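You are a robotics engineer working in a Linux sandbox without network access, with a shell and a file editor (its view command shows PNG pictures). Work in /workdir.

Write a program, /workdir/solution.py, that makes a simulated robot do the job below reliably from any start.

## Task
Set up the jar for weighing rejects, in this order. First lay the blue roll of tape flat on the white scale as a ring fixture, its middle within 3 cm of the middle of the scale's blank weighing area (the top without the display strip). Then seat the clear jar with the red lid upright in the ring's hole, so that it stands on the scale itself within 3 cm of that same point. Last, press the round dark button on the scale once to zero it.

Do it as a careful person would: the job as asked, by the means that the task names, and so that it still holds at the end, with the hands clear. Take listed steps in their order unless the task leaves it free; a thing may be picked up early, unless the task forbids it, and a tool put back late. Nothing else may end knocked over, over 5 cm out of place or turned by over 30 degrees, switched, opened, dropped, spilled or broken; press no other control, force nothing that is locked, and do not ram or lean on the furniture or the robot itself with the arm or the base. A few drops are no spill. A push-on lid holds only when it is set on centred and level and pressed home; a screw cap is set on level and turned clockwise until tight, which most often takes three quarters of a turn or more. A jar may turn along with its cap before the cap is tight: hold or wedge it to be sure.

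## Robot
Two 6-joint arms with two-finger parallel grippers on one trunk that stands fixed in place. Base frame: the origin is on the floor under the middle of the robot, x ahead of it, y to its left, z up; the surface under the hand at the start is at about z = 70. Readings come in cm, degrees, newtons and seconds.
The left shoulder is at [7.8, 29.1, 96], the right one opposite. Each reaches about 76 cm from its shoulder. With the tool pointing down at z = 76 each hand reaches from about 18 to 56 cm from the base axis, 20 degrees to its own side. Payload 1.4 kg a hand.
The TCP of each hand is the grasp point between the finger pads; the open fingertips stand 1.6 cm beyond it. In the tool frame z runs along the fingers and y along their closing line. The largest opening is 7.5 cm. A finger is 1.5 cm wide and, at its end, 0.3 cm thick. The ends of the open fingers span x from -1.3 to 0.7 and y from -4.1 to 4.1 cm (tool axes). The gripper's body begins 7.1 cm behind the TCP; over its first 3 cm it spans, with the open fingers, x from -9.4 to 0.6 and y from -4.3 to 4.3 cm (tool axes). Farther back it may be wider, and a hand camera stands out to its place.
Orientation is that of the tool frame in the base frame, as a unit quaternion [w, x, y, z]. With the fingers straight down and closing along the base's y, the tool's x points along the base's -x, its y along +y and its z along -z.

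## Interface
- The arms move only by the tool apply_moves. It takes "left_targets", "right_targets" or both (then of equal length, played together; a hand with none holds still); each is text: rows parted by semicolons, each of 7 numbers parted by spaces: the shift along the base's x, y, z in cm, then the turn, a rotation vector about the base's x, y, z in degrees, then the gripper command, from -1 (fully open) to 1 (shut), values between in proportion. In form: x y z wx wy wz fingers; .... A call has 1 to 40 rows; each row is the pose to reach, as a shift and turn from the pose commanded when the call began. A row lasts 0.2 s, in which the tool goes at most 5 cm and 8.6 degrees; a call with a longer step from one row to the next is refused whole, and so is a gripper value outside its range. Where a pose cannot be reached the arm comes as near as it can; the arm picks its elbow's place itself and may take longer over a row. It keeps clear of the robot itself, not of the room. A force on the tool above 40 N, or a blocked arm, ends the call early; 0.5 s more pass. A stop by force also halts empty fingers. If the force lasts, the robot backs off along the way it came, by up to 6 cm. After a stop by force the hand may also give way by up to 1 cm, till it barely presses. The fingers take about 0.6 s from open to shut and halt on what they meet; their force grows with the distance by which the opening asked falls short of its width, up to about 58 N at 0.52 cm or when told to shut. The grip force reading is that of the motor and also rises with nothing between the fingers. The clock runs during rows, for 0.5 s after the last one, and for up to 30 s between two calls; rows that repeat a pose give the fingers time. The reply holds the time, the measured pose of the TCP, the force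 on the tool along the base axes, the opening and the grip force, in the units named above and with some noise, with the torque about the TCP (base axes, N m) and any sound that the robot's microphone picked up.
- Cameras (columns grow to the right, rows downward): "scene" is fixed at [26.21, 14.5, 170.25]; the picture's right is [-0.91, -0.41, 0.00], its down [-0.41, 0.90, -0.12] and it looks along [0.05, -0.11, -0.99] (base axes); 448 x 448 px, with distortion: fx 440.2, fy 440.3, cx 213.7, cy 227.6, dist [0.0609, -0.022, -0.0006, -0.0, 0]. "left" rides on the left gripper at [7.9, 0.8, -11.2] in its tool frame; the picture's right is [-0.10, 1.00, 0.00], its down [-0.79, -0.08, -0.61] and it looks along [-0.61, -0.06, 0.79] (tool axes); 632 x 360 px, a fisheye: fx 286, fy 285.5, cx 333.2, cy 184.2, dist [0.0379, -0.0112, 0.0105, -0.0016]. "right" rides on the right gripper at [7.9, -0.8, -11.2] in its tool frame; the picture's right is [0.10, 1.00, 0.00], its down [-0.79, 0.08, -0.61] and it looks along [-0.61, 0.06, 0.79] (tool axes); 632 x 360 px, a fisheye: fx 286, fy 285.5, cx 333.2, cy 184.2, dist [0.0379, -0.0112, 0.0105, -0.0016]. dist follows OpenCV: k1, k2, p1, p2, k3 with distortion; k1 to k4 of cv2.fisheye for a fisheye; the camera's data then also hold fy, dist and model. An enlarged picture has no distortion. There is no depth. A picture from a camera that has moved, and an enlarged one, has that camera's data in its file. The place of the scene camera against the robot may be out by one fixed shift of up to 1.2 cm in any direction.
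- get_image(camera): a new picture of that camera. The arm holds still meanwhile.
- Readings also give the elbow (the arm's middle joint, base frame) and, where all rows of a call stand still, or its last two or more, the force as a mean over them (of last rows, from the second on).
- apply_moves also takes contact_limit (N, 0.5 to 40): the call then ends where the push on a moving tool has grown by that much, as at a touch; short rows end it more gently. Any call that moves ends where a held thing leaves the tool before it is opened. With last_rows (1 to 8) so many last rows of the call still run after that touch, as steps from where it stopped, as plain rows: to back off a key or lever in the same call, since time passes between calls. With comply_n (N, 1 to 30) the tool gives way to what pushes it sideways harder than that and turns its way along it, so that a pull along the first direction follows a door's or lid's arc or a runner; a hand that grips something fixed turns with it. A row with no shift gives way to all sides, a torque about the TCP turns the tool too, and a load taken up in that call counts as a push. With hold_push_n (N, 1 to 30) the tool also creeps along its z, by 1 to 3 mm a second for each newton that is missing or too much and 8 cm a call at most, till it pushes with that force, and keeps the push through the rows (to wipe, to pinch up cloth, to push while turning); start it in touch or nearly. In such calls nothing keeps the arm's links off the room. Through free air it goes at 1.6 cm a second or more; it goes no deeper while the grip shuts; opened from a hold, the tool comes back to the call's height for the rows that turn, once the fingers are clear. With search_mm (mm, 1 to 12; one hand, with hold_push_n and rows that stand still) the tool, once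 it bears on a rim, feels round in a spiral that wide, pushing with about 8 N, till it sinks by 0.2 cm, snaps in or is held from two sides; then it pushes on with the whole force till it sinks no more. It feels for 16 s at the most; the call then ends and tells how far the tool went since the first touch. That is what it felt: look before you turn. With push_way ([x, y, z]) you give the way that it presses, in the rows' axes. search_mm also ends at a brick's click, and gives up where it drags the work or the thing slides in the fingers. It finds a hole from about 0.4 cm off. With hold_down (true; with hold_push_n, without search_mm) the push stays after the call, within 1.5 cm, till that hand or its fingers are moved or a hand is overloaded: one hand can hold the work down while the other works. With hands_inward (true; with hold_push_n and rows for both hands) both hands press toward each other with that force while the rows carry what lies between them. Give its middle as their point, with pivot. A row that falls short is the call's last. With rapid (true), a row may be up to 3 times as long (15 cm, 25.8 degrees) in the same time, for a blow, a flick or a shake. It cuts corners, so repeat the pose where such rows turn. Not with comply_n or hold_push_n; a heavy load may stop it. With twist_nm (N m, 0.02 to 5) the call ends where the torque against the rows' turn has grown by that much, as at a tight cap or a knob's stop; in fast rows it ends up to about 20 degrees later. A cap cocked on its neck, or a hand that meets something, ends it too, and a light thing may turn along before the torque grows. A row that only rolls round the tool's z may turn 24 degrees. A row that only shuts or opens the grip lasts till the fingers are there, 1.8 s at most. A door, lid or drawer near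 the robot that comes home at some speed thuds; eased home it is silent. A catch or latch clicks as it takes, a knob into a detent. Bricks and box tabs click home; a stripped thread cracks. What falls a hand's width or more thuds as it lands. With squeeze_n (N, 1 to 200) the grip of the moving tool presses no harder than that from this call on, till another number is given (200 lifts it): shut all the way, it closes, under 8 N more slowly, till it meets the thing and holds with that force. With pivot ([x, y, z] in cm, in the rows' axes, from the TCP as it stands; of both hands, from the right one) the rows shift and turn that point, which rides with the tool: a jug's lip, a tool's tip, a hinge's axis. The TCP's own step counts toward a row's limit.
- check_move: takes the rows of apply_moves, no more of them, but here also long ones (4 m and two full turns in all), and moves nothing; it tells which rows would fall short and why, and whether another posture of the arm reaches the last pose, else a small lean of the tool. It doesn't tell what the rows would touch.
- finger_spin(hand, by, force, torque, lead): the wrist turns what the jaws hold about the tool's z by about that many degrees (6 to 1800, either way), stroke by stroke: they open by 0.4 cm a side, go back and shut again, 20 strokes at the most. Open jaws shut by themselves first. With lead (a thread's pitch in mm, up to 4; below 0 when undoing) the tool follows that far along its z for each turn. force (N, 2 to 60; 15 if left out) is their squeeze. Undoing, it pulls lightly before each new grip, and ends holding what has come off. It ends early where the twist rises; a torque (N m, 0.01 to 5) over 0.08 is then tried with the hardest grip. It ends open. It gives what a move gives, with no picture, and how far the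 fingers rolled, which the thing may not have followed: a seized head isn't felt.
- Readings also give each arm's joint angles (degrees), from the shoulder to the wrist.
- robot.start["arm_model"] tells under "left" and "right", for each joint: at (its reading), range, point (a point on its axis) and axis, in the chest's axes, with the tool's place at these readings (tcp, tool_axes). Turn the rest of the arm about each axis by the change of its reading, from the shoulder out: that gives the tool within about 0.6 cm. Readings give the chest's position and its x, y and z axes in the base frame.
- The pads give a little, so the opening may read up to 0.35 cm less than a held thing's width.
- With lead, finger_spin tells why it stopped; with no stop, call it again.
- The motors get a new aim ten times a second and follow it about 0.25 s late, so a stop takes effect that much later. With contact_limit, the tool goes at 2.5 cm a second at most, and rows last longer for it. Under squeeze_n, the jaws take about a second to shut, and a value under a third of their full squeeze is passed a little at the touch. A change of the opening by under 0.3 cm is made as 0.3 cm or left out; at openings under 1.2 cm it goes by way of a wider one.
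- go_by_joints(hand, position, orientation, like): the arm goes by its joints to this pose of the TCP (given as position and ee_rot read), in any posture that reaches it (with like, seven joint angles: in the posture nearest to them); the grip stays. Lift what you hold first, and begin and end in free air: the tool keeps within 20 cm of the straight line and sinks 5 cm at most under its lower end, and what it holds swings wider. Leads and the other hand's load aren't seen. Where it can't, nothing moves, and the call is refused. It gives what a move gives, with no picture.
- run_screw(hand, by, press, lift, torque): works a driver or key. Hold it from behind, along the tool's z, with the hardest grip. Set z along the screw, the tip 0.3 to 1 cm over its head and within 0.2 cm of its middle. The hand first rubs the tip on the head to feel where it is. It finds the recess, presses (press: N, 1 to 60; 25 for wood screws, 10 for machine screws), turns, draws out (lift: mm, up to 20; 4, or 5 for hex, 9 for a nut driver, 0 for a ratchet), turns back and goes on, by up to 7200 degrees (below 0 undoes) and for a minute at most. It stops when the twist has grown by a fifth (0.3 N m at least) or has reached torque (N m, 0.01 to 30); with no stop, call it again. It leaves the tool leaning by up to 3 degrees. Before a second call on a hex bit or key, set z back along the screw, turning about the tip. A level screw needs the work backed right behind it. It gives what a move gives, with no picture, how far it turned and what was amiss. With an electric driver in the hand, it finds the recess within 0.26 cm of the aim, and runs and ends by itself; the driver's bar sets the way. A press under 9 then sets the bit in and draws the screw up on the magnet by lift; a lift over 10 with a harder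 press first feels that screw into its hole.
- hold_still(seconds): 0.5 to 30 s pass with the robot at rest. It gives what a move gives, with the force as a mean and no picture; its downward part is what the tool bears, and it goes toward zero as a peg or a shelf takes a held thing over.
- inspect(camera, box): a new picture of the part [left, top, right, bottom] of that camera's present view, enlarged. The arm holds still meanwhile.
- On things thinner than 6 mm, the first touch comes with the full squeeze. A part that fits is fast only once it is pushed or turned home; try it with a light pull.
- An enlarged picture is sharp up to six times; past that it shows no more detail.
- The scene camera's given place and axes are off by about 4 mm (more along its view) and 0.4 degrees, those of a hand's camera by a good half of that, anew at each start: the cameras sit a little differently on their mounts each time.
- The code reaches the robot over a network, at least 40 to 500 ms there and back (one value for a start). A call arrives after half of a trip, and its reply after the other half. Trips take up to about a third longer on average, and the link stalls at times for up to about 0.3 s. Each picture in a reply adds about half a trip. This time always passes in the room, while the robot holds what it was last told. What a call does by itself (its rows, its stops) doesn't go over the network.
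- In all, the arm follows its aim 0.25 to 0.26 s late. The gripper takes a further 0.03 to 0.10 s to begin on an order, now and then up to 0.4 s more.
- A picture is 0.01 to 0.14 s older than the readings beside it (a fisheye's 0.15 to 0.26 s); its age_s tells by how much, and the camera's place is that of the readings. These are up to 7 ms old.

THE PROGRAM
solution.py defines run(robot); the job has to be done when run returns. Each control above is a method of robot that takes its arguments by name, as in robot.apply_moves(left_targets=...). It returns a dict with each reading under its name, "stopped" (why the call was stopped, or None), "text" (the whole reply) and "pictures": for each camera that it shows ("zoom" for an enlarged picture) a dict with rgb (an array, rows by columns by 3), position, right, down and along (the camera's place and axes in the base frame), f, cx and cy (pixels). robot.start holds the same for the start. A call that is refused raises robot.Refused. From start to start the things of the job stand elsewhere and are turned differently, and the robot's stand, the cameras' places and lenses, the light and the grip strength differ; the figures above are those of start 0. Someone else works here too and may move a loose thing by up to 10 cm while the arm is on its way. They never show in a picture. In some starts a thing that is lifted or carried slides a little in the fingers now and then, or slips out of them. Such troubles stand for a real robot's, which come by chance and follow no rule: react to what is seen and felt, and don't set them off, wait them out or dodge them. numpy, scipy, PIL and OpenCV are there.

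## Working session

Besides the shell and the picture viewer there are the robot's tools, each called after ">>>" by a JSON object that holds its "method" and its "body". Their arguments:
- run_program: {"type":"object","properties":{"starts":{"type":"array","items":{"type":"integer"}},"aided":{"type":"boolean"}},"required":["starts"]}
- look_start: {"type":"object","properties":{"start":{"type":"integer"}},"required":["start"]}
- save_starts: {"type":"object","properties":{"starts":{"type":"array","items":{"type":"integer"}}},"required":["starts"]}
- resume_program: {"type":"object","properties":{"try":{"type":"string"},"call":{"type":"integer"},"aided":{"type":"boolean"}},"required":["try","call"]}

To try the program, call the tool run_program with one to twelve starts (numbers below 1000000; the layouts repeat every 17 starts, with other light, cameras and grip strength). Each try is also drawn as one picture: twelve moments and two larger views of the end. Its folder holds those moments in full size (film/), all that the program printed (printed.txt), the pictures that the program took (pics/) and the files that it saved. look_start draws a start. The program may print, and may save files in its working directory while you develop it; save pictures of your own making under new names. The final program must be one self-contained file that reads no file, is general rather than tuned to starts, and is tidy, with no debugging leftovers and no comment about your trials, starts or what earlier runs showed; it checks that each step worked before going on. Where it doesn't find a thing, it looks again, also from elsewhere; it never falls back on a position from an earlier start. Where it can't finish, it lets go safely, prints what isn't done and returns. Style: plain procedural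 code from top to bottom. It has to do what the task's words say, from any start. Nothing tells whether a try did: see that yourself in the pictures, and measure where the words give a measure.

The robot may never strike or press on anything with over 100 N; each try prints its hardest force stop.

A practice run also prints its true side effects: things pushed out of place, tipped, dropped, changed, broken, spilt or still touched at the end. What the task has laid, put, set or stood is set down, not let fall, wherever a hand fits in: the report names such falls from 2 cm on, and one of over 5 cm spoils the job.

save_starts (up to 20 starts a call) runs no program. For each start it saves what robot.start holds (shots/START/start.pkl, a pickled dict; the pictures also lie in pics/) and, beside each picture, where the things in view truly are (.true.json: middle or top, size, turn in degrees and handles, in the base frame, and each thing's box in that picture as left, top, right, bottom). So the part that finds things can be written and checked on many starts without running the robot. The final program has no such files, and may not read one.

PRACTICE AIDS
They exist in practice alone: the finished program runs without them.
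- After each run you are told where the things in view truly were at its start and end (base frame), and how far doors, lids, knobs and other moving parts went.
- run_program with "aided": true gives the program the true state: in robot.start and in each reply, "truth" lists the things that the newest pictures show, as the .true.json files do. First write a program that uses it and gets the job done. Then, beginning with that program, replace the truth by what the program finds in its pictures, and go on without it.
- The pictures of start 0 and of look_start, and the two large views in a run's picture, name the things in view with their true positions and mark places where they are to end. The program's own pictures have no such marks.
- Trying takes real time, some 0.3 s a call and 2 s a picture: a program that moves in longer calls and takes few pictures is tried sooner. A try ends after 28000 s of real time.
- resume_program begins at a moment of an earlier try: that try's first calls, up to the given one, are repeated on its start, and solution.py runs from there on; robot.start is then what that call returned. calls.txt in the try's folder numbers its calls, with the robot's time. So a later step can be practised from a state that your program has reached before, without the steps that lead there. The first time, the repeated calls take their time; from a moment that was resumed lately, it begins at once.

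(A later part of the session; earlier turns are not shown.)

>>> {"method": "run_program", "body": {"starts": [80,81,82,83,84,85,86,87], "aided": true}}

```text
start 80: the program ran to its end; ended at 175 s after 144 calls; force stops 0; side effects: none; picture: runs/032_start80/film.png
truly, at the start (base frame, cm): masking tape middle [47.2, -27.7, 71.2], turned 170.0 degrees; kitchen scale pan top [41.8, 2.0, 71.8], turned -90.0 degrees; reject jar middle [35.4, 34.2, 74.4], turned -4.0 degrees; kitchen scale tare button middle [31.4, -3.5, 71.9], slid to -0.0 (shut 0.0, open 0.2); jar lid middle [35.4, 34.2, 78.4], turned -4.0 degrees; kitchen scale middle [40.0, 2.0, 70.9], turned -90.0 degrees; rubber stamp middle [58.0, 22.0, 73.4], turned -95.0 degrees; desk lamp middle [62.5, 31.6, 92.8], turned 20.0 degrees
truly, at the end (base frame, cm): masking tape middle [41.4, 2.2, 73.0], turned -145.0 degrees; kitchen scale pan top [41.8, 2.0, 71.8], turned -90.0 degrees; reject jar middle [41.5, 2.2, 76.2], turned -35.0 degrees; kitchen scale tare button middle [31.4, -3.5, 71.9], slid to -0.0 (shut 0.0, open 0.2); desk lamp middle [62.5, 31.6, 92.8], turned 20.0 degrees; jar lid middle [41.5, 2.2, 80.2], turned -35.0 degrees; rubber stamp middle [58.0, 22.0, 73.4], turned -95.0 degrees; green parts tray middle [61.5, -31.0, 71.7], turned 84.0 degrees; kitchen scale middle [40.0, 2.0, 70.9], turned -90.0 degrees; desk lamp switch middle [64.4, 40.0, 72.2], slid to -0.0 (shut 0.0, open 0.2); white parts tray middle [60.5, -50.0, 71.5], turned 93.0 degrees
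truly, parts that move: kitchen scale tare button slides from 0 (shut) to 2 (open) mm: -0 at the start, -0 to 2 on the way, -0 at the end; desk lamp switch slides from 0 (shut) to 2 (open) mm: -0 at the start, -0 to -0 on the way, -0 at the end; cord lock button slides from 0 (shut) to 3 (open) mm: -0 at the start, -0 to -0 on the way, -0 at the end

start 81: the program ran to its end; ended at 254 s after 213 calls; force stops 0; side effects: none; picture: runs/032_start81/film.png
truly, at the start (base frame, cm): masking tape middle [45.8, -17.5, 71.2], turned 90.0 degrees; kitchen scale pan top [41.8, 7.0, 71.8], turned -90.0 degrees; reject jar middle [39.1, 40.5, 74.4], turned 157.0 degrees; kitchen scale tare button middle [31.4, 1.5, 71.9], slid to -0.0 (shut 0.0, open 0.2); white parts tray middle [60.5, -45.0, 71.5], turned 93.0 degrees; jar lid middle [39.1, 40.5, 78.4], turned 157.0 degrees; kitchen scale middle [40.0, 7.0, 70.9], turned -90.0 degrees; green parts tray middle [61.5, -26.0, 71.7], turned 84.0 degrees; cord lock plunger middle [70.9, -43.2, 70.2], turned -62.0 degrees; rubber stamp middle [58.0, 27.0, 73.4], turned -95.0 degrees; cord lock plunger middle [71.9, -45.2, 70.2], turned -36.0 degrees; cord lock plunger middle [71.7, -41.3, 70.2], turned 41.0 degrees; cord lock housing middle [72.8, -42.9, 70.4], turned 104.0 degrees; cord lock housing middle [73.8, -42.9, 71.1], turned -133.0 degrees; cord lock plunger middle [72.6, -39.3, 70.2], turned 18.0 degrees; cord lock housing middle [74.3, -45.1, 70.4], turned -156.0 degrees
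truly, at the end (base frame, cm): masking tape middle [41.9, 7.2, 73.0], turned 102.0 degrees; kitchen scale pan top [41.8, 7.0, 71.8], turned -90.0 degrees; reject jar middle [42.0, 7.8, 76.2], turned 49.0 degrees; kitchen scale tare button middle [31.4, 1.5, 71.9], slid to -0.0 (shut 0.0, open 0.2); jar lid middle [42.0, 7.8, 80.2], turned 49.0 degrees; desk lamp middle [62.5, 36.6, 92.8], turned 20.0 degrees; kitchen scale middle [40.0, 7.0, 70.9], turned -90.0 degrees; rubber stamp middle [58.0, 27.0, 73.4], turned -95.0 degrees; green parts tray middle [61.5, -26.0, 71.7], turned 84.0 degrees; white parts tray middle [60.5, -45.0, 71.5], turned 93.0 degrees; desk lamp switch middle [64.4, 44.9, 72.2], slid to -0.0 (shut 0.0, open 0.2)
truly, parts that move: kitchen scale tare button slides from 0 (shut) to 2 (open) mm: -0 at the start, -0 to 2 on the way, -0 at the end; desk lamp switch slides from 0 (shut) to 2 (open) mm: -0 at the start, -0 to -0 on the way, -0 at the end; cord lock button slides from 0 (shut) to 3 (open) mm: -0 at the start, -0 to -0 on the way, -0 at the end

start 82: the program ran to its end; ended at 377 s after 280 calls; force stops 1, the hardest at 40 N; side effects: none; picture: runs/032_start82/film.png
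truly, at the start (base frame, cm): masking tape middle [39.2, -24.5, 71.2], turned 127.0 degrees; kitchen scale pan top [41.8, 7.0, 71.8], turned -90.0 degrees; reject jar middle [43.2, 35.2, 74.4], turned 100.0 degrees; kitchen scale tare button middle [31.4, 1.5, 71.9], slid to -0.0 (shut 0.0, open 0.2); kitchen scale middle [40.0, 7.0, 70.9], turned -90.0 degrees; jar lid middle [43.2, 35.2, 78.4], turned 100.0 degrees; rubber stamp middle [58.0, 27.0, 73.4], turned -95.0 degrees; green parts tray middle [61.5, -26.0, 71.7], turned 84.0 degrees; desk lamp middle [62.5, 36.6, 92.8], turned 20.0 degrees
truly, at the end (base frame, cm): masking tape middle [41.8, 6.8, 73.0], turned 152.0 degrees; kitchen scale pan top [41.8, 7.0, 71.8], turned -90.0 degrees; reject jar middle [42.0, 6.6, 76.2], turned 47.0 degrees; kitchen scale tare button middle [31.4, 1.5, 71.9], slid to -0.0 (shut 0.0, open 0.2); jar lid middle [42.0, 6.6, 80.2], turned 47.0 degrees; desk lamp middle [62.5, 36.6, 92.8], turned 20.0 degrees; rubber stamp middle [58.0, 27.0, 73.4], turned -95.0 degrees; kitchen scale middle [40.0, 7.0, 70.9], turned -90.0 degrees; green parts tray middle [61.5, -26.0, 71.7], turned 84.0 degrees; white parts tray middle [60.5, -45.0, 71.5], turned 93.0 degrees; desk lamp switch middle [64.4, 45.0, 72.2], slid to -0.0 (shut 0.0, open 0.2)
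truly, parts that move: kitchen scale tare button slides from 0 (shut) to 2 (open) mm: -0 at the start, -0 to 2 on the way, -0 at the end; desk lamp switch slides from 0 (shut) to 2 (open) mm: -0 at the start, -0 to -0 on the way, -0 at the end; cord lock button slides from 0 (shut) to 3 (open) mm: -0 at the start, -0 to -0 on the way, -0 at the end

start 83: the program ran to its end; ended at 153 s after 146 calls; force stops 0; side effects: none; picture: runs/032_start83/film.png
truly, at the start (base frame, cm): masking tape middle [31.0, -30.3, 71.2], turned -98.0 degrees; kitchen scale pan top [41.8, -3.0, 71.8], turned -90.0 degrees; reject jar middle [27.1, 22.2, 74.4], turned 151.0 degrees; kitchen scale tare button middle [31.4, -8.5, 71.9], slid to -0.0 (shut 0.0, open 0.2); jar lid middle [27.1, 22.2, 78.4], turned 151.0 degrees; kitchen scale middle [40.0, -3.0, 70.9], turned -90.0 degrees; rubber stamp middle [58.0, 17.0, 73.4], turned -95.0 degrees; desk lamp middle [62.5, 26.6, 92.8], turned 20.0 degrees; green parts tray middle [61.5, -36.0, 71.7], turned 84.0 degrees; desk lamp switch middle [64.4, 34.9, 72.2], slid to -0.0 (shut 0.0, open 0.2); cord lock button middle [70.1, -21.2, 70.8], slid to -0.0 (shut 0.0, open 0.3); index card middle [74.0, 18.0, 70.0], turned -88.0 degrees; finished cord lock middle [70.8, -24.9, 70.8], turned -167.0 degrees; finished cord lock middle [70.7, -21.0, 70.8], turned 109.0 degrees; finished cord lock middle [70.9, -17.2, 70.8], turned -132.0 degrees
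truly, at the end (base frame, cm): masking tape middle [42.2, -2.8, 73.0], turned -55.0 degrees; kitchen scale pan top [41.8, -3.0, 71.8], turned -90.0 degrees; reject jar middle [42.4, -2.9, 76.2], turned 35.0 degrees; kitchen scale tare button middle [31.4, -8.5, 71.9], slid to -0.0 (shut 0.0, open 0.2); desk lamp middle [62.5, 26.6, 92.8], turned 20.0 degrees; jar lid middle [42.4, -2.9, 80.2], turned 35.0 degrees; rubber stamp middle [58.0, 17.0, 73.4], turned -95.0 degrees; kitchen scale middle [40.0, -3.0, 70.9], turned -90.0 degrees; green parts tray middle [61.5, -36.0, 71.7], turned 84.0 degrees; desk lamp switch middle [64.4, 34.9, 72.2], slid to -0.0 (shut 0.0, open 0.2); white parts tray middle [60.5, -55.0, 71.5], turned 93.0 degrees
truly, parts that move: kitchen scale tare button slides from 0 (shut) to 2 (open) mm: -0 at the start, -0 to 2 on the way, -0 at the end; desk lamp switch slides from 0 (shut) to 2 (open) mm: -0 at the start, -0 to -0 on the way, -0 at the end; cord lock button slides from 0 (shut) to 3 (open) mm: -0 at the start, -0 to -0 on the way, -0 at the end

start 84: the program ran to its end; ended at 299 s after 208 calls; force stops 0; side effects: none; picture: runs/032_start84/film.png
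truly, at the start (base frame, cm): masking tape middle [32.2, -29.0, 71.2], turned -48.0 degrees; kitchen scale pan top [41.8, 2.0, 71.8], turned -90.0 degrees; reject jar middle [31.8, 18.5, 74.4], turned -78.0 degrees; kitchen scale tare button middle [31.4, -3.5, 71.9], slid to -0.0 (shut 0.0, open 0.2); jar lid middle [31.8, 18.5, 78.4], turned -78.0 degrees; kitchen scale middle [40.0, 2.0, 70.9], turned -90.0 degrees; rubber stamp middle [58.0, 22.0, 73.4], turned -95.0 degrees; desk lamp middle [62.5, 31.6, 92.8], turned 20.0 degrees; desk lamp switch middle [64.4, 39.9, 72.2], slid to -0.0 (shut 0.0, open 0.2); green parts tray middle [61.5, -31.0, 71.7], turned 84.0 degrees; index card middle [74.0, 23.0, 70.0], turned -88.0 degrees
truly, at the end (base frame, cm): masking tape middle [41.8, 2.3, 73.0], turned 0.0 degrees; kitchen scale pan top [41.8, 2.0, 71.8], turned -90.0 degrees; reject jar middle [41.9, 2.6, 76.2], turned -92.0 degrees; kitchen scale tare button middle [31.4, -3.5, 71.9], slid to -0.0 (shut 0.0, open 0.2); desk lamp middle [62.5, 31.6, 92.8], turned 20.0 degrees; jar lid middle [41.9, 2.6, 80.2], turned -92.0 degrees; rubber stamp middle [58.0, 22.0, 73.4], turned -95.0 degrees; green parts tray middle [61.5, -31.0, 71.7], turned 84.0 degrees; kitchen scale middle [40.0, 2.0, 70.9], turned -90.0 degrees; desk lamp switch middle [64.4, 39.9, 72.2], slid to -0.0 (shut 0.0, open 0.2); white parts tray middle [60.5, -50.0, 71.5], turned 93.0 degrees
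truly, parts that move: kitchen scale tare button slides from 0 (shut) to 2 (open) mm: -0 at the start, -0 to 2 on the way, -0 at the end; desk lamp switch slides from 0 (shut) to 2 (open) mm: -0 at the start, -0 to -0 on the way, -0 at the end; cord lock button slides from 0 (shut) to 3 (open) mm: -0 at the start, -0 to -0 on the way, -0 at the end

start 85: the program ran to its end; ended at 269 s after 193 calls; force stops 0; side effects: none; picture: runs/032_start85/film.png
truly, at the start (base frame, cm): masking tape middle [35.5, -23.3, 71.2], turned 160.0 degrees; kitchen scale pan top [46.8, 2.0, 71.8], turned -90.0 degrees; reject jar middle [45.7, 36.7, 74.4], turned -119.0 degrees; kitchen scale tare button middle [36.4, -3.5, 71.9], slid to -0.0 (shut 0.0, open 0.2); kitchen scale middle [45.0, 2.0, 70.9], turned -90.0 degrees; jar lid middle [45.7, 36.7, 78.4], turned -119.0 degrees; rubber stamp middle [63.0, 22.0, 73.4], turned -95.0 degrees; desk lamp middle [67.5, 31.6, 92.8], turned 20.0 degrees
truly, at the end (base frame, cm): masking tape middle [46.9, 2.2, 73.0], turned -171.0 degrees; kitchen scale pan top [46.8, 2.0, 71.8], turned -90.0 degrees; reject jar middle [47.2, 2.1, 76.2], turned -106.0 degrees; kitchen scale tare button middle [36.4, -3.5, 71.9], slid to -0.0 (shut 0.0, open 0.2); jar lid middle [47.2, 2.1, 80.2], turned -106.0 degrees; desk lamp middle [67.5, 31.6, 92.8], turned 20.0 degrees; rubber stamp middle [63.0, 22.0, 73.4], turned -95.0 degrees; kitchen scale middle [45.0, 2.0, 70.9], turned -90.0 degrees; green parts tray middle [66.5, -31.0, 71.7], turned 84.0 degrees
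truly, parts that move: kitchen scale tare button slides from 0 (shut) to 2 (open) mm: -0 at the start, -0 to 2 on the way, -0 at the end; desk lamp switch slides from 0 (shut) to 2 (open) mm: -0 at the start, -0 to -0 on the way, -0 at the end; cord lock button slides from 0 (shut) to 3 (open) mm: -0 at the start, -0 to -0 on the way, -0 at the end

start 86: the program ran to its end; ended at 187 s after 129 calls; force stops 0; side effects: none; picture: runs/032_start86/film.png
truly, at the start (base frame, cm): masking tape middle [42.9, -37.7, 71.2], turned -173.0 degrees; kitchen scale pan top [41.8, -3.0, 71.8], turned -90.0 degrees; reject jar middle [33.0, 11.0, 74.4], turned -62.0 degrees; kitchen scale tare button middle [31.4, -8.5, 71.9], slid to -0.0 (shut 0.0, open 0.2); jar lid middle [33.0, 11.0, 78.4], turned -62.0 degrees; kitchen scale middle [40.0, -3.0, 70.9], turned -90.0 degrees; rubber stamp middle [58.0, 17.0, 73.4], turned -95.0 degrees; desk lamp middle [62.5, 26.6, 92.8], turned 20.0 degrees; green parts tray middle [61.5, -36.0, 71.7], turned 84.0 degrees
truly, at the end (base frame, cm): masking tape middle [41.6, -2.7, 73.0], turned -129.0 degrees; kitchen scale pan top [41.8, -3.0, 71.8], turned -90.0 degrees; reject jar middle [41.5, -2.8, 76.2], turned -65.0 degrees; kitchen scale tare button middle [31.4, -8.5, 71.9], slid to -0.0 (shut 0.0, open 0.2); desk lamp middle [62.5, 26.6, 92.8], turned 20.0 degrees; jar lid middle [41.5, -2.8, 80.2], turned -65.0 degrees; rubber stamp middle [58.0, 17.0, 73.4], turned -95.0 degrees; kitchen scale middle [40.0, -3.0, 70.9], turned -90.0 degrees; green parts tray middle [61.5, -36.0, 71.7], turned 84.0 degrees; desk lamp switch middle [64.4, 34.9, 72.2], slid to -0.0 (shut 0.0, open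 0.2); white parts tray middle [60.5, -55.0, 71.5], turned 93.0 degrees
truly, parts that move: kitchen scale tare button slides from 0 (shut) to 2 (open) mm: -0 at the start, -0 to 2 on the way, -0 at the end; desk lamp switch slides from 0 (shut) to 2 (open) mm: -0 at the start, -0 to -0 on the way, -0 at the end; cord lock button slides from 0 (shut) to 3 (open) mm: -0 at the start, -0 to -0 on the way, -0 at the end

start 87: the program ran to its end; ended at 228 s after 195 calls; force stops 0; side effects: none; picture: runs/032_start87/film.png
truly, at the start (base frame, cm): masking tape middle [33.0, -21.9, 71.2], turned 0.0 degrees; kitchen scale pan top [41.8, 2.0, 71.8], turned -90.0 degrees; reject jar middle [32.8, 30.2, 74.4], turned -146.0 degrees; kitchen scale tare button middle [31.4, -3.5, 71.9], slid to -0.0 (shut 0.0, open 0.2); jar lid middle [32.8, 30.2, 78.4], turned -146.0 degrees; kitchen scale middle [40.0, 2.0, 70.9], turned -90.0 degrees; rubber stamp middle [58.0, 22.0, 73.4], turned -95.0 degrees; desk lamp middle [62.5, 31.6, 92.8], turned 20.0 degrees; green parts tray middle [61.5, -31.0, 71.7], turned 84.0 degrees
truly, at the end (base frame, cm): masking tape middle [41.9, 2.2, 73.0], turned 31.0 degrees; kitchen scale pan top [41.8, 2.0, 71.8], turned -90.0 degrees; reject jar middle [42.1, 2.7, 76.2], turned 93.0 degrees; kitchen scale tare button middle [31.4, -3.5, 71.9], slid to -0.0 (shut 0.0, open 0.2); desk lamp middle [62.5, 31.6, 92.8], turned 20.0 degrees; jar lid middle [42.1, 2.7, 80.2], turned 93.0 degrees; rubber stamp middle [58.0, 22.0, 73.4], turned -95.0 degrees; kitchen scale middle [40.0, 2.0, 70.9], turned -90.0 degrees; green parts tray middle [61.5, -31.0, 71.7], turned 84.0 degrees; desk lamp switch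 middle [64.4, 39.9, 72.2], slid to -0.0 (shut 0.0, open 0.2); white parts tray middle [60.5, -50.0, 71.5], turned 93.0 degrees
truly, parts that move: kitchen scale tare button slides from 0 (shut) to 2 (open) mm: -0 at the start, -0 to 2 on the way, -0 at the end; desk lamp switch slides from 0 (shut) to 2 (open) mm: -0 at the start, -0 to -0 on the way, -0 at the end; cord lock button slides from 0 (shut) to 3 (open) mm: -0 at the start, -0 to -0 on the way, -0 at the end
```

```bash
cd /workdir && ls dev && wc -l dev/vis.py dev/act.py && cat dev/build.sh && cat dev/vis.py
```

```text
act.py
base.py
brief.sh
build.sh
e1.py
final_a.py
lines.py
mont.py
scen.py
show.py
summ.py
t_arm.py
t_bias.py
t_col.py
t_false.py
t_firm.py
t_fric.py
t_geo.py
t_held.py
t_lean.py
t_lie.py
t_lying.py
t_map.py
t_mask.py
t_plan.py
t_reach.py
t_seq.py
t_slip.py
t_tip.py
t_tip2.py
t_vis.py
v1
v2
v3
v4
v5
vis.py
wrap.py
  473 dev/vis.py
  604 dev/act.py
 1077 total
cat /workdir/dev/vis.py /workdir/dev/act.py | grep -v '^\s*note(' > /workdir/solution.py
"""Lay the roll of tape on the scale, seat the jar in it, and zero the scale.

Lengths are in cm and angles in degrees. Poses are 4 x 4 matrices in the base frame; a thing's pose has
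its origin in the middle of its foot and z along its axis. A grip is the hand's pose in the thing's axes.
"""
import contextlib
import itertools

import cv2
import numpy as np
from scipy.optimize import least_squares
from scipy.spatial.transform import Rotation, Slerp

STEPS = {"ring": "laying the ring on the scale", "jar": "seating the jar in the ring", "button": "zeroing the scale"}
MOST_MOVES = 12

# The things. The scale's x axis points away from its display.
TABLE_Z = 70.0
WORK_AREA = np.array([[12.0, -62.0], [64.0, 62.0]])
RING_R, CORE_R, HOLE_R, RING_H = 5.6, 4.1, 3.8, 2.5
JAR_R, JAR_H, SHOULDER_H, LID_R, LID_H = 3.2, 9.1, 6.4, 2.73, 1.5
PROPPED_H, PROPPED_PITCH, EDGE_LEAN, RING_LEAN, SEAT_PLAY = 6.2, 20, 18, 25, 1.2
SCALE_HALF, SCALE_CORNER, SCALE_H, PLATE_H = np.array([11.0, 8.5]), 2.4, 1.8, 0.4
DISPLAY_HALF, BUTTON_R, BUTTON_H = np.array([1.2, 3.0]), 0.85, 0.3
PAN = np.array([1.8, 0.0, SCALE_H])
DISPLAY = np.array([-8.6, 0.0, SCALE_H])
BUTTON = np.array([-8.6, -5.5, SCALE_H + BUTTON_H])
RADIUS = {"ring": RING_R, "jar": JAR_R}
HEIGHT = {"ring": RING_H, "jar": JAR_H, "scale": SCALE_H}
LEAST_FIRMNESS = {"ring": 0.25, "jar": 0.52, "scale": 0.25}

# The hands.
HANDS, SIDE, SHARED_STRIP = ("left", "right"), {"left": 1, "right": -1}, 12
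FULL_OPENING, TIP = 7.5, 1.6
TIP_MARKS = np.array([[0.34, -4.0, TIP], [0.34, 4.0, TIP]])
LOOKOUTS = ((31, 32, 95), (24, 46, 98), (38, 16, 97))
GRIP_HEIGHT = {"ring": 2.1, "jar": 5.0}
LEANS = {"ring": (0, 10, 20), "jar": (0, 10, 20, 35)}
SQUEEZE = {"ring": 30, "jar": 15}
PAD_OFFSET = {"ring": 0.6, "jar": 0.3}
GRIP_WIDTH = {"ring": RING_R - HOLE_R, "jar": 2 * JAR_R}
GRIP_OPENING = {"ring": 4.6, "jar": FULL_OPENING}
GRIP_BITE, FIRST_LOOK = 0.7, 14
CLEARANCE, SIDE_GAP = {"ring": 3.2, "jar": 2.3}, 2.2
JOINT_MARGINS = np.array([10, 10, 0, 38, 12, 15, 20])
OUT_OF_REACH = 500.0


# ---- Geometry ----

def turn(rotvec):
    return Rotation.from_rotvec(rotvec, degrees=True).as_matrix()


def pose(position, rotvec=(0, 0, 0)):
    result = np.eye(4)
    result[:3, :3], result[:3, 3] = turn(rotvec), position
    return result


def shifted(place, shift, rotvec=(0, 0, 0)):
    """The pose shifted and turned about its own origin, in the base's axes."""
    result = pose(place[:3, 3] + shift, rotvec)
    result[:3, :3] = result[:3, :3] @ place[:3, :3]
    return result


def raised(place, rise):
    return shifted(place, [0, 0, rise])


def placed(points, place):
    return points @ place[:3, :3].T + place[:3, 3]


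def apart(first, second):
    """Level distance between two poses."""
    return np.linalg.norm(first[:2, 3] - second[:2, 3])


def askew(first, second):
    """Angle between the orientations of two poses."""
    return np.degrees(Rotation.from_matrix(first[:3, :3].T @ second[:3, :3]).magnitude())


def heading(way):
    return np.degrees(np.arctan2(way[1], way[0]))


def circle(count):
    a = np.linspace(0, 2 * np.pi, count, endpoint=False)
    return np.c_[np.cos(a), np.sin(a)]


def beside_scale(scale, points):
    """How far points lie outside the scale's outline (below 0 over it)."""
    over = np.abs(placed(points, np.linalg.inv(scale))[..., :2]) - SCALE_HALF + SCALE_CORNER
    return np.linalg.norm(np.maximum(over, 0), axis=-1) + np.minimum(np.max(over, axis=-1), 0) - SCALE_CORNER


def edge_axis(scale, point):
    """The axis about which a thing at this point tips off the scale's edge."""
    outward = (beside_scale(scale, point + 0.01 * np.eye(3)) - beside_scale(scale, point)) / 0.01
    return np.cross([0, 0, 1], outward)


def resting(scale, name, xy):
    """The pose in which the ring or the jar rests at a place: on the table, on the scale, or across its edge."""
    foot = np.r_[xy, TABLE_Z]
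    gap = np.inf if scale is None else beside_scale(scale, foot)
    if gap < 0:
        return pose(foot + [0, 0, SCALE_H])
    if name == "jar" or gap > RING_R - 0.6:
        return pose(foot)
    slope = np.arctan(SCALE_H / (RING_R + gap))
    return pose(foot + [0, 0, RING_R * np.sin(slope)], np.degrees(slope) * edge_axis(scale, foot))


def lying(lid, yaw, pitch=0):
    """The pose of the jar on its side, from the middle of its lid and the direction in which that points."""
    return pose(lid, [0, 0, yaw]) @ pose(0, [0, 90 - pitch, 0]) @ pose([0, 0, LID_H / 2 - JAR_H])


def is_upright(place):
    return place[2, 2] > 0.8


def is_caught(jar, ring):
    """Whether the jar's lid is over the ring's hole, but too far off its middle for the jar to stand straight."""
    return ring is not None and SEAT_PLAY < apart(jar @ pose([0, 0, JAR_H]), ring) < HOLE_R - 0.4


# ---- Pictures ----

def project(view, points):
    """Pixels at which a view shows base-frame points."""
    p = (np.atleast_2d(points) - view["pose"][:3, 3]) @ view["pose"][:3, :3]
    k = view.get("dist")
    if view.get("model") == "fisheye":
        r = np.hypot(p[:, 0], p[:, 1]) + 1e-9
        a = np.arctan2(r, p[:, 2])
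        xy = p[:, :2] * (a * np.polyval([*k[::-1], 1.0], np.minimum(a, 1.5) ** 2) / r)[:, None]
    else:
        xy = p[:, :2] / np.maximum(p[:, 2:], 1e-3)
        if k is not None:
            x, y = np.clip(xy, -1.2, 1.2).T
            r2 = x * x + y * y
            gain = np.polyval([k[4], k[1], k[0], 1.0], r2)
            xy = np.c_[x * gain + 2 * k[2] * x * y + k[3] * (r2 + 2 * x * x),
                       y * gain + 2 * k[3] * x * y + k[2] * (r2 + 2 * y * y)]
    return xy * [view["f"], view.get("fy", view["f"])] + [view["cx"], view["cy"]]


def sample(image, pixels, outside=0.0):
    """An image's values at a two-dimensional array of pixels."""
    return cv2.remap(image, pixels.astype(np.float32), None, cv2.INTER_LINEAR, borderValue=(outside,) * 4)


def make_view(picture):
    """A picture with its camera's pose and its colour classes."""
    axes = Rotation.from_matrix(np.array([picture["right"], picture["down"], picture["along"]], float).T)
    view = {**picture, "pose": pose(picture["position"], axes.as_rotvec(degrees=True))}
    r, g, b = cv2.split(cv2.GaussianBlur(picture["rgb"].astype(np.float32), (0, 0), 0.7))
    high, low = np.maximum(np.maximum(r, g), b), np.minimum(np.minimum(r, g), b)
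    level = np.percentile(high, 85)
    blue = (b - r > 0.16 * (b + r) + 6) & (b > g + 4)
    red = (np.minimum(r - 2 * g + b, r - b) > 0.3 * r + 6) & (r > 0.25 * level)
    white = (low > 0.6 * high) & (high > 0.5 * level) & ~blue
    dark = (high < 0.42 * level) & (low > 0.4 * high) & ~blue & ~red
    for name, mask in (("blue", blue), ("red", red), ("white", white), ("dark", dark)):
        view[name] = mask.astype(np.float32)
    view["shade"] = {"blue": (b - r) / level, "red": (r - 2 * g + b) / level, "white": b / level, "grey": r / level}
    view["pivot"] = view["pose"][:3, 3]
    return view


def tilted(view, tilt):
    """The view with its camera turned about its pivot by a small tilt about the base's x and y."""
    return {**view, "pose": pose(view["pivot"], [*tilt, 0]) @ pose(-view["pivot"]) @ view["pose"]}


def table_grid(z, step):
    """Points at height z over the work area and a margin round it."""
    xs, ys = (np.arange(low - 8, high + 8, step) for low, high in WORK_AREA.T)
    return np.stack(np.meshgrid(xs, ys, [z], indexing="ij"), -1)[:, :, 0]


def from_above(view, image, z, step, outside=0.0):
    """An image of the view as seen from straight above, at height z; also the x, y of its cells."""
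    grid = table_grid(z, step)
    return sample(image, project(view, grid.reshape(-1, 3)).reshape(*grid.shape[:2], 2), outside), grid[..., :2]


def template_grid(reach, step):
    line = np.arange(-round(reach / step), round(reach / step) + 1) * step
    return np.stack(np.meshgrid(line, line, indexing="ij"), -1)


def best_match(image, grid, area, inner, rims):
    """Where in the area the image's mean under the inner template most exceeds its weighted means under the rims."""
    kernel = inner / inner.sum() - sum(weight * rim / rim.sum() for weight, rim in rims)
    score = cv2.filter2D(image, -1, kernel.astype(np.float32), borderType=cv2.BORDER_CONSTANT)
    inside = np.all((grid >= area[0]) & (grid <= area[1]), axis=-1)
    cell = np.unravel_index(np.argmax(np.where(inside, score, -9)), score.shape)
    return score[cell], grid[cell]


def spot_round(view, name, scale):
    """Rough pose of the ring or the upright jar; None if it does not show."""
    step = 0.3
    r = np.linalg.norm(template_grid(8.5, step), axis=-1)
    if name == "ring":
        colour, z = "blue", RING_H - 0.3
        inner, rims = (r > CORE_R) & (r < RING_R), [(1, r < 3), (1, (r > 7) & (r < 8.5))]
    else:
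        colour, z = "red", JAR_H - LID_H / 2
        inner, rims = r < LID_R, [(2, (r > 4) & (r < 5.5))]
    foot = TABLE_Z + SCALE_H
    for _ in range(2):
        score, xy = best_match(*from_above(view, view[colour], foot + z, step), WORK_AREA, inner, rims)
        place = resting(scale, name, xy)
        if place[2, 3] == foot:
            break
        foot = place[2, 3]
    return place if score > 0.3 else None


def spot_leaning(view, scale, ring):
    """Rough pose of the jar if it is caught in the ring's hole or has its foot on the scale's edge; else None."""
    jar = spot_round(view, "jar", scale)
    if jar is not None and is_caught(jar, ring):
        lean = RING_LEAN * np.cross([0, 0, 1], jar[:3, 3] - ring[:3, 3]) / apart(jar, ring)
    elif jar is not None and scale is not None and 0 < beside_scale(scale, jar[:3, 3]) < JAR_H:
        lean = EDGE_LEAN * edge_axis(scale, jar[:3, 3])
    else:
        return None
    return pose(jar[:3, 3] + [0, 0, JAR_H + 0.5], lean) @ pose([0, 0, -JAR_H])


def wall_contrast(view, jar):
    """How clearly the view shows the two sides of the jar's clear body at this pose."""
    side = np.cross(view["pose"][:3, 3] - jar[:3, 3], jar[:3, 2])
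    sides = np.outer([-1, 1], side / np.linalg.norm(side))
    axis = placed(np.outer(np.linspace(0.5, JAR_H - LID_H - 1.5, 12), [0, 0, 1]), jar)
    inner, outer = (sample(view["shade"]["white"], np.array([project(view, axis + r * way) for way in sides]))
                    for r in (JAR_R - 0.6, JAR_R + 0.8))
    return np.min(np.median(np.abs(inner - outer), axis=1))


def lid_in_sight(view, jar):
    """Points of the lid (the jar's axes) that neither the lid itself nor the jar's body hides from the view."""
    eye = placed(view["pose"][:3, 3], np.linalg.inv(jar))
    points = np.vstack([np.c_[LID_R * circle(36), np.full(36, z)] for z in np.linspace(JAR_H - LID_H, JAR_H, 5)])
    rays = eye - points
    facing = (np.sum(rays[:, :2] * points[:, :2], axis=1) > 0) | ((points[:, 2] == JAR_H) & (eye[2] > JAR_H))
    at_shoulder = points + rays * (points[:, 2:] - SHOULDER_H) / np.maximum(-rays[:, 2:], 1e-3)
    return points[facing & (np.linalg.norm(at_shoulder[:, :2], axis=1) > JAR_R - 0.2)]


def fit_lid(view, blob, lid, yaw, pitch):
    """Fit a fallen jar to the pixels of its lid, from a first guess: (misfit, pose). A level jar is kept level."""
    ways, size = circle(24), np.linalg.norm(lid - view["pose"][:3, 3]) / view["f"]
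    extent = np.max(np.argwhere(blob)[:, ::-1] @ ways.T, axis=0) + 0.4
    stiffness = np.array([0, 0, 0.2, 0, 0.015, 2] if pitch else [0, 0, 0.5, 0, 1, 2])

    def jar_at(x):
        return lying(lid + x[:3], yaw + x[3], pitch + x[4])

    def misses(x, points):
        shown = project(view, placed(points, jar_at(x)))
        return np.r_[(np.max(shown @ ways.T, axis=0) - extent) * size + x[5], stiffness * x]

    x = np.zeros(6)
    for _ in range(3):
        points = lid_in_sight(view, jar_at(x))
        if not len(points):
            return np.inf, jar_at(x)
        fit = least_squares(misses, x, x_scale="jac", max_nfev=6, args=(points,))
        x = fit.x
    return fit.cost, jar_at(x)


def spot_lying(view, scale, ring, known):
    """Pose of the jar on its side or propped on the ring, from the outline of its lid; None if it does not show.

    Its body lies on that side of the lid where its walls show, in the ring's hole, or where its known pose has it.
    """
    eye, cells, best = view["pose"][:3, 3], table_grid(TABLE_Z + JAR_R, 0.5).reshape(-1, 3), (0.08, None)
    pixels, mask = project(view, cells), cv2.morphologyEx(view["red"], cv2.MORPH_OPEN, np.ones((3, 3)))
    _, labels, stats, centres = cv2.connectedComponentsWithStats(mask.astype(np.uint8))
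    for label in np.flatnonzero(stats[1:, cv2.CC_STAT_AREA] > 80) + 1:
        offsets = np.linalg.norm(pixels - centres[label], axis=1)
        middle = cells[np.argmin(offsets)]
        if offsets.min() > 8 or not 3 < np.max(stats[label, 2:4]) * np.linalg.norm(middle - eye) / view["f"] < 9:
            continue
        guesses = [(resting(scale, "jar", middle[:2])[:3, 3] + [0, 0, JAR_R], 0)]
        if ring is not None:
            propped = middle + (eye - middle) * (ring[2, 3] + PROPPED_H - middle[2]) / (eye[2] - middle[2])
            guesses += [(propped, PROPPED_PITCH)] if apart(pose(propped), ring) < JAR_H else []
        for (lid, pitch), yaw in itertools.product(guesses, range(0, 360, 45)):
            misfit, jar = fit_lid(view, labels == label, lid, yaw, pitch)
            score = wall_contrast(view, jar) - 0.2 * misfit + (0 if known is None else 0.1 * jar[:3, 2] @ known[:3, 2])
            score += 0.15 if pitch and apart(jar, ring) < RING_R else 0
            if misfit < 0.4 and score > best[0] and not is_upright(jar):
                best = (score, jar)
                note('lying', placed(np.array([0, 0, 4.4]), jar), placed(np.array([0, 0, 8.35]), jar), round(np.degrees(np.arccos(jar[2, 2]))), round(misfit, 3), round(wall_contrast(view, jar), 3))
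    return best[1]


def spot_scale(view, known):
    """Rough pose of the scale, close to its known pose if there is one; None if it does not show."""
    step = 0.5
    likeness = view["white"] + 0.5 * np.maximum(view["blue"], view["red"]) + 0.3 * view["dark"]
    image, grid = from_above(view, likeness, TABLE_Z + SCALE_H, step, 0.3)
    area, yaws, best = WORK_AREA, np.arange(-90, 90, 6), (0.4, None)
    if known is not None:
        area, yaws, best = known[:2, 3] + [[-7], [7]], heading(known[:, 0]) + np.arange(-9, 10, 3), (0.2, None)
    for yaw in yaws:
        gap = np.max(np.abs(template_grid(17, step) @ turn([0, 0, yaw])[:2, :2]) - SCALE_HALF, axis=-1)
        score, xy = best_match(image, grid, area, gap < 0, [(1, (gap > 0) & (gap < 2.5))])
        if score > best[0]:
            best = (score, pose([*xy, TABLE_Z], [0, 0, yaw]))
    return best[1]


def face_scale(view, scale):
    """The scale's pose, turned so that its display and button lie where the picture shows them."""
    spots = np.vstack([BUTTON[:2] + 0.6 * circle(8), DISPLAY[:2] + box_outline(DISPLAY_HALF - 0.4, 0)[0]])
    covers = np.maximum(view["dark"], np.maximum(view["blue"], view["red"]))
    choices = []
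    for place in (scale, shifted(scale, 0, [0, 0, 180])):
        pixels = project(view, placed(np.c_[spots, np.full(len(spots), SCALE_H)], place))[None]
        light = np.minimum(sample(view["shade"]["grey"], pixels), 0.9)
        choices.append((np.mean(np.where(sample(covers, pixels, 1.0) > 0.5, 0.75, light)), place))
    return min(choices, key=lambda choice: choice[0])[1]


def box_outline(half, corner, spacing=0.6):
    """Points along a rounded rectangle and their outward directions."""
    points, outward = [], []
    for axis in (0, 1):
        along = np.arange(corner - half[1 - axis] + spacing / 2, half[1 - axis] - corner, spacing)
        for sign in (-1, 1):
            normal = np.eye(2)[axis] * sign
            points.append(normal * half + np.outer(along, np.eye(2)[1 - axis]))
            outward.append(np.tile(normal, (len(along), 1)))
    if corner:
        ways = circle(24)[np.arange(24) % 6 > 0]
        points.append(np.sign(ways) * (half - corner) + corner * ways)
        outward.append(ways)
    return np.vstack(points), np.vstack(outward)


def outlines(name, eye):
    """A thing's edges as seen from the eye, in its own axes: (points, directions out of the colour, colour)."""
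    if name == "ring":
        ways = circle(72)
        rims = [(RING_R * ways, ways, RING_H, RING_H, "blue"), (CORE_R * ways, -ways, RING_H, 0, "blue")]
    elif name == "jar":
        rims = [(LID_R * circle(60), circle(60), JAR_H, LID_H, "red")]
    else:
        frame, ways = box_outline(DISPLAY_HALF, 0)
        rims = [(*box_outline(SCALE_HALF, SCALE_CORNER), SCALE_H, PLATE_H, "white"),
                (DISPLAY[:2] + frame, -ways, SCALE_H, 0, "grey"),
                (BUTTON[:2] + BUTTON_R * circle(16), -circle(16), BUTTON[2], BUTTON_H, "grey")]
    return [(np.c_[points, top - depth * (np.sum((eye[:2] - points) * outward, axis=1) > 0)],
             np.c_[outward, np.zeros(len(outward))], colour) for points, outward, top, depth, colour in rims]


def find_edges(view, place, points, outward, colour, reach):
    """For each outline point the picture's edge within reach of it: (pixel, normal, whether there is one)."""
    pixels = project(view, placed(points, place))
    tangent = project(view, placed(points + 0.05 * np.cross([0, 0, 1], outward), place)) - pixels
    across = project(view, placed(points + 0.05 * outward, place)) - pixels
    normal = np.c_[tangent[:, 1], -tangent[:, 0]] / (np.linalg.norm(tangent, axis=1, keepdims=True) + 1e-9)
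    normal *= np.sign(np.sum(normal * across, axis=1, keepdims=True))
    span = max(2.5, reach * np.median(np.linalg.norm(tangent, axis=1)) / 0.05)
    offsets = np.arange(-span - 2.5, span + 2.51, 0.5)
    lines = pixels[:, None] + offsets[None, :, None] * normal[:, None]
    shade = sample(view["shade"][colour], lines)
    own = sample(view["white" if colour == "grey" else colour], lines, np.nan)
    fall = shade[:, 4:-6] - shade[:, 6:-4] + shade[:, 3:-7] - shade[:, 7:-3]
    valid = (np.fmax(own[:, :-10], own[:, 2:-8]) > 0.5) & np.isfinite(own[:, :-10] + own[:, 10:])
    if colour != "grey":
        valid &= (np.fmin(own[:, 10:], own[:, 8:-2]) < 0.5) & (sample(view["dark"], lines)[:, 10:] < 0.5)
    peak = np.zeros_like(valid)
    peak[:, 1:-1] = (fall[:, 1:-1] >= fall[:, :-2]) & (fall[:, 1:-1] > fall[:, 2:])
    score = np.where(valid & peak, fall * (1 - 0.4 * np.abs(offsets[5:-5]) / span), 0)
    rows, k = np.arange(len(score)), np.clip(np.argmax(score, axis=1), 1, fall.shape[1] - 2)
    before, here, after = (fall[rows, k + d] for d in (-1, 0, 1))
    shift = offsets[k + 5] + 0.25 * (after - before) / np.maximum(2 * here - before - after, 1e-6)
    return pixels + shift[:, None] * normal, normal, score[rows, k] > 0.04


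def damped(errors, softness):
    """Errors with the large ones made small, so that stray edges count for little."""
    return np.sign(errors) * softness * np.sqrt(np.log1p((errors / softness) ** 2))


def refine(view, things, slack):
    """Fit the things' poses, the camera's tilt and the things' common height to the picture's edges.

    slack says how far each may be off: six numbers (shift, turn) for a thing, three (tilt, height) under "view".
    Gives the poses, the tilt, and for each thing how firmly the edges fix it in its weakest direction (0 to 1).
    """
    limits = np.concatenate([slack[name] for name in ("view", *things)])
    free = limits > 0

    def unpack(x):
        values = np.zeros(len(limits))
        values[free] = x
        moved = {name: shifted(place, change[:3] + [0, 0, values[2]], change[3:])
                 for (name, place), change in zip(things.items(), values[3:].reshape(-1, 6))}
        return tilted(view, values[:2]), moved, values[:2]

    def misses(x, edges):
        seen, moved, _ = unpack(x)
        return [np.sum((project(seen, placed(points, moved[name])) - pixels) * normal, axis=1)
                for name, points, _, pixels, normal in edges]

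    x = np.zeros(np.sum(free))
    for reach, softness in ((1.5, 3.0), (1.0, 2.0), (0.6, 1.0), (0.3, 0.6), (0.2, 0.5)):
        seen, moved, _ = unpack(x)
        edges, counts = [], dict.fromkeys(things, 0)
        for name, place in moved.items():
            for points, outward, colour in outlines(name, placed(seen["pose"][:3, 3], np.linalg.inv(place))):
                if colour != "grey" or reach < 1:
                    pixels, normal, found = find_edges(seen, place, points, outward, colour, reach)
                    edges.append((name, points[found], outward[found, :2], pixels[found], normal[found]))
                    counts[name] += len(found)
        x = least_squares(lambda x: np.r_[damped(np.concatenate(misses(x, edges)), softness), x / limits[free]],
                          x, max_nfev=12).x
    support = {name: np.zeros((2, 2)) for name in things}
    for (name, _, outward, _, _), errors in zip(edges, misses(x, edges)):
        fitting = outward[np.abs(errors) < 1.0]
        support[name] += 2 * fitting.T @ fitting / counts[name]
    return *unpack(x)[1:], {name: np.linalg.eigvalsh(support[name])[0] for name in things}


def lid_drop(view, jar):
    """How much lower than at this pose of the jar the view shows its lid's near edge; 0 if that does not show."""
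    eye, step, span = placed(view["pose"][:3, 3], np.linalg.inv(jar)), 0.05, 16
    drops, sides = np.meshgrid(np.arange(-3, 9, step), np.radians(heading(eye) + np.arange(-30, 31, 5)))
    wall = np.stack([LID_R * np.cos(sides), LID_R * np.sin(sides), JAR_H - LID_H - drops], -1).reshape(-1, 3)
    red = sample(view["red"], project(view, placed(wall, jar)).reshape(*drops.shape, 2)).mean(axis=0)
    fall = np.convolve(red, np.repeat([-1, 1], span) / span, "valid")
    return drops[0, np.argmax(fall) + span] if fall.max() > 0.6 else 0.0


def find_tip(view, guess):
    """The pixel of a fingertip near the guess, or None if it does not stand out."""
    offsets = np.arange(-16, 16.1, 0.5)
    window = guess + np.stack(np.meshgrid(offsets, offsets), -1)
    patch = cv2.GaussianBlur(sample(view["rgb"].max(axis=2).astype(np.float32), window), (0, 0), 1)
    black, around = np.percentile(patch[-12:], 10), np.percentile(patch[:40], 30)
    if around < 2 * black:
        return None
    count, labels = cv2.connectedComponents((patch < (black + around) / 2).astype(np.uint8))
    finger = labels == np.argmax(np.bincount(labels[-1], minlength=count + 1)[1:]) + 1
    top = np.argmax(finger.any(axis=1))
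    if not 2 < top < len(offsets) - 12 or finger[top + 8].sum() > 26:
        return None
    return window[top:top + 8][finger[top:top + 8]].mean(axis=0)


def measure_mount(view, hand_pose):
    """How far the hand's camera sits from its given place (tool axes), from the open fingertips; or None."""
    tips = [find_tip(view, pixel) for pixel in project(view, placed(TIP_MARKS, hand_pose))]
    if any(tip is None for tip in tips):
        return None
    fit = least_squares(lambda shift: np.r_[(project(view, placed(TIP_MARKS - shift, hand_pose)) - tips).ravel(),
                                            1.5 * shift], np.zeros(3))
    return fit.x if fit.cost < 3 else None
```

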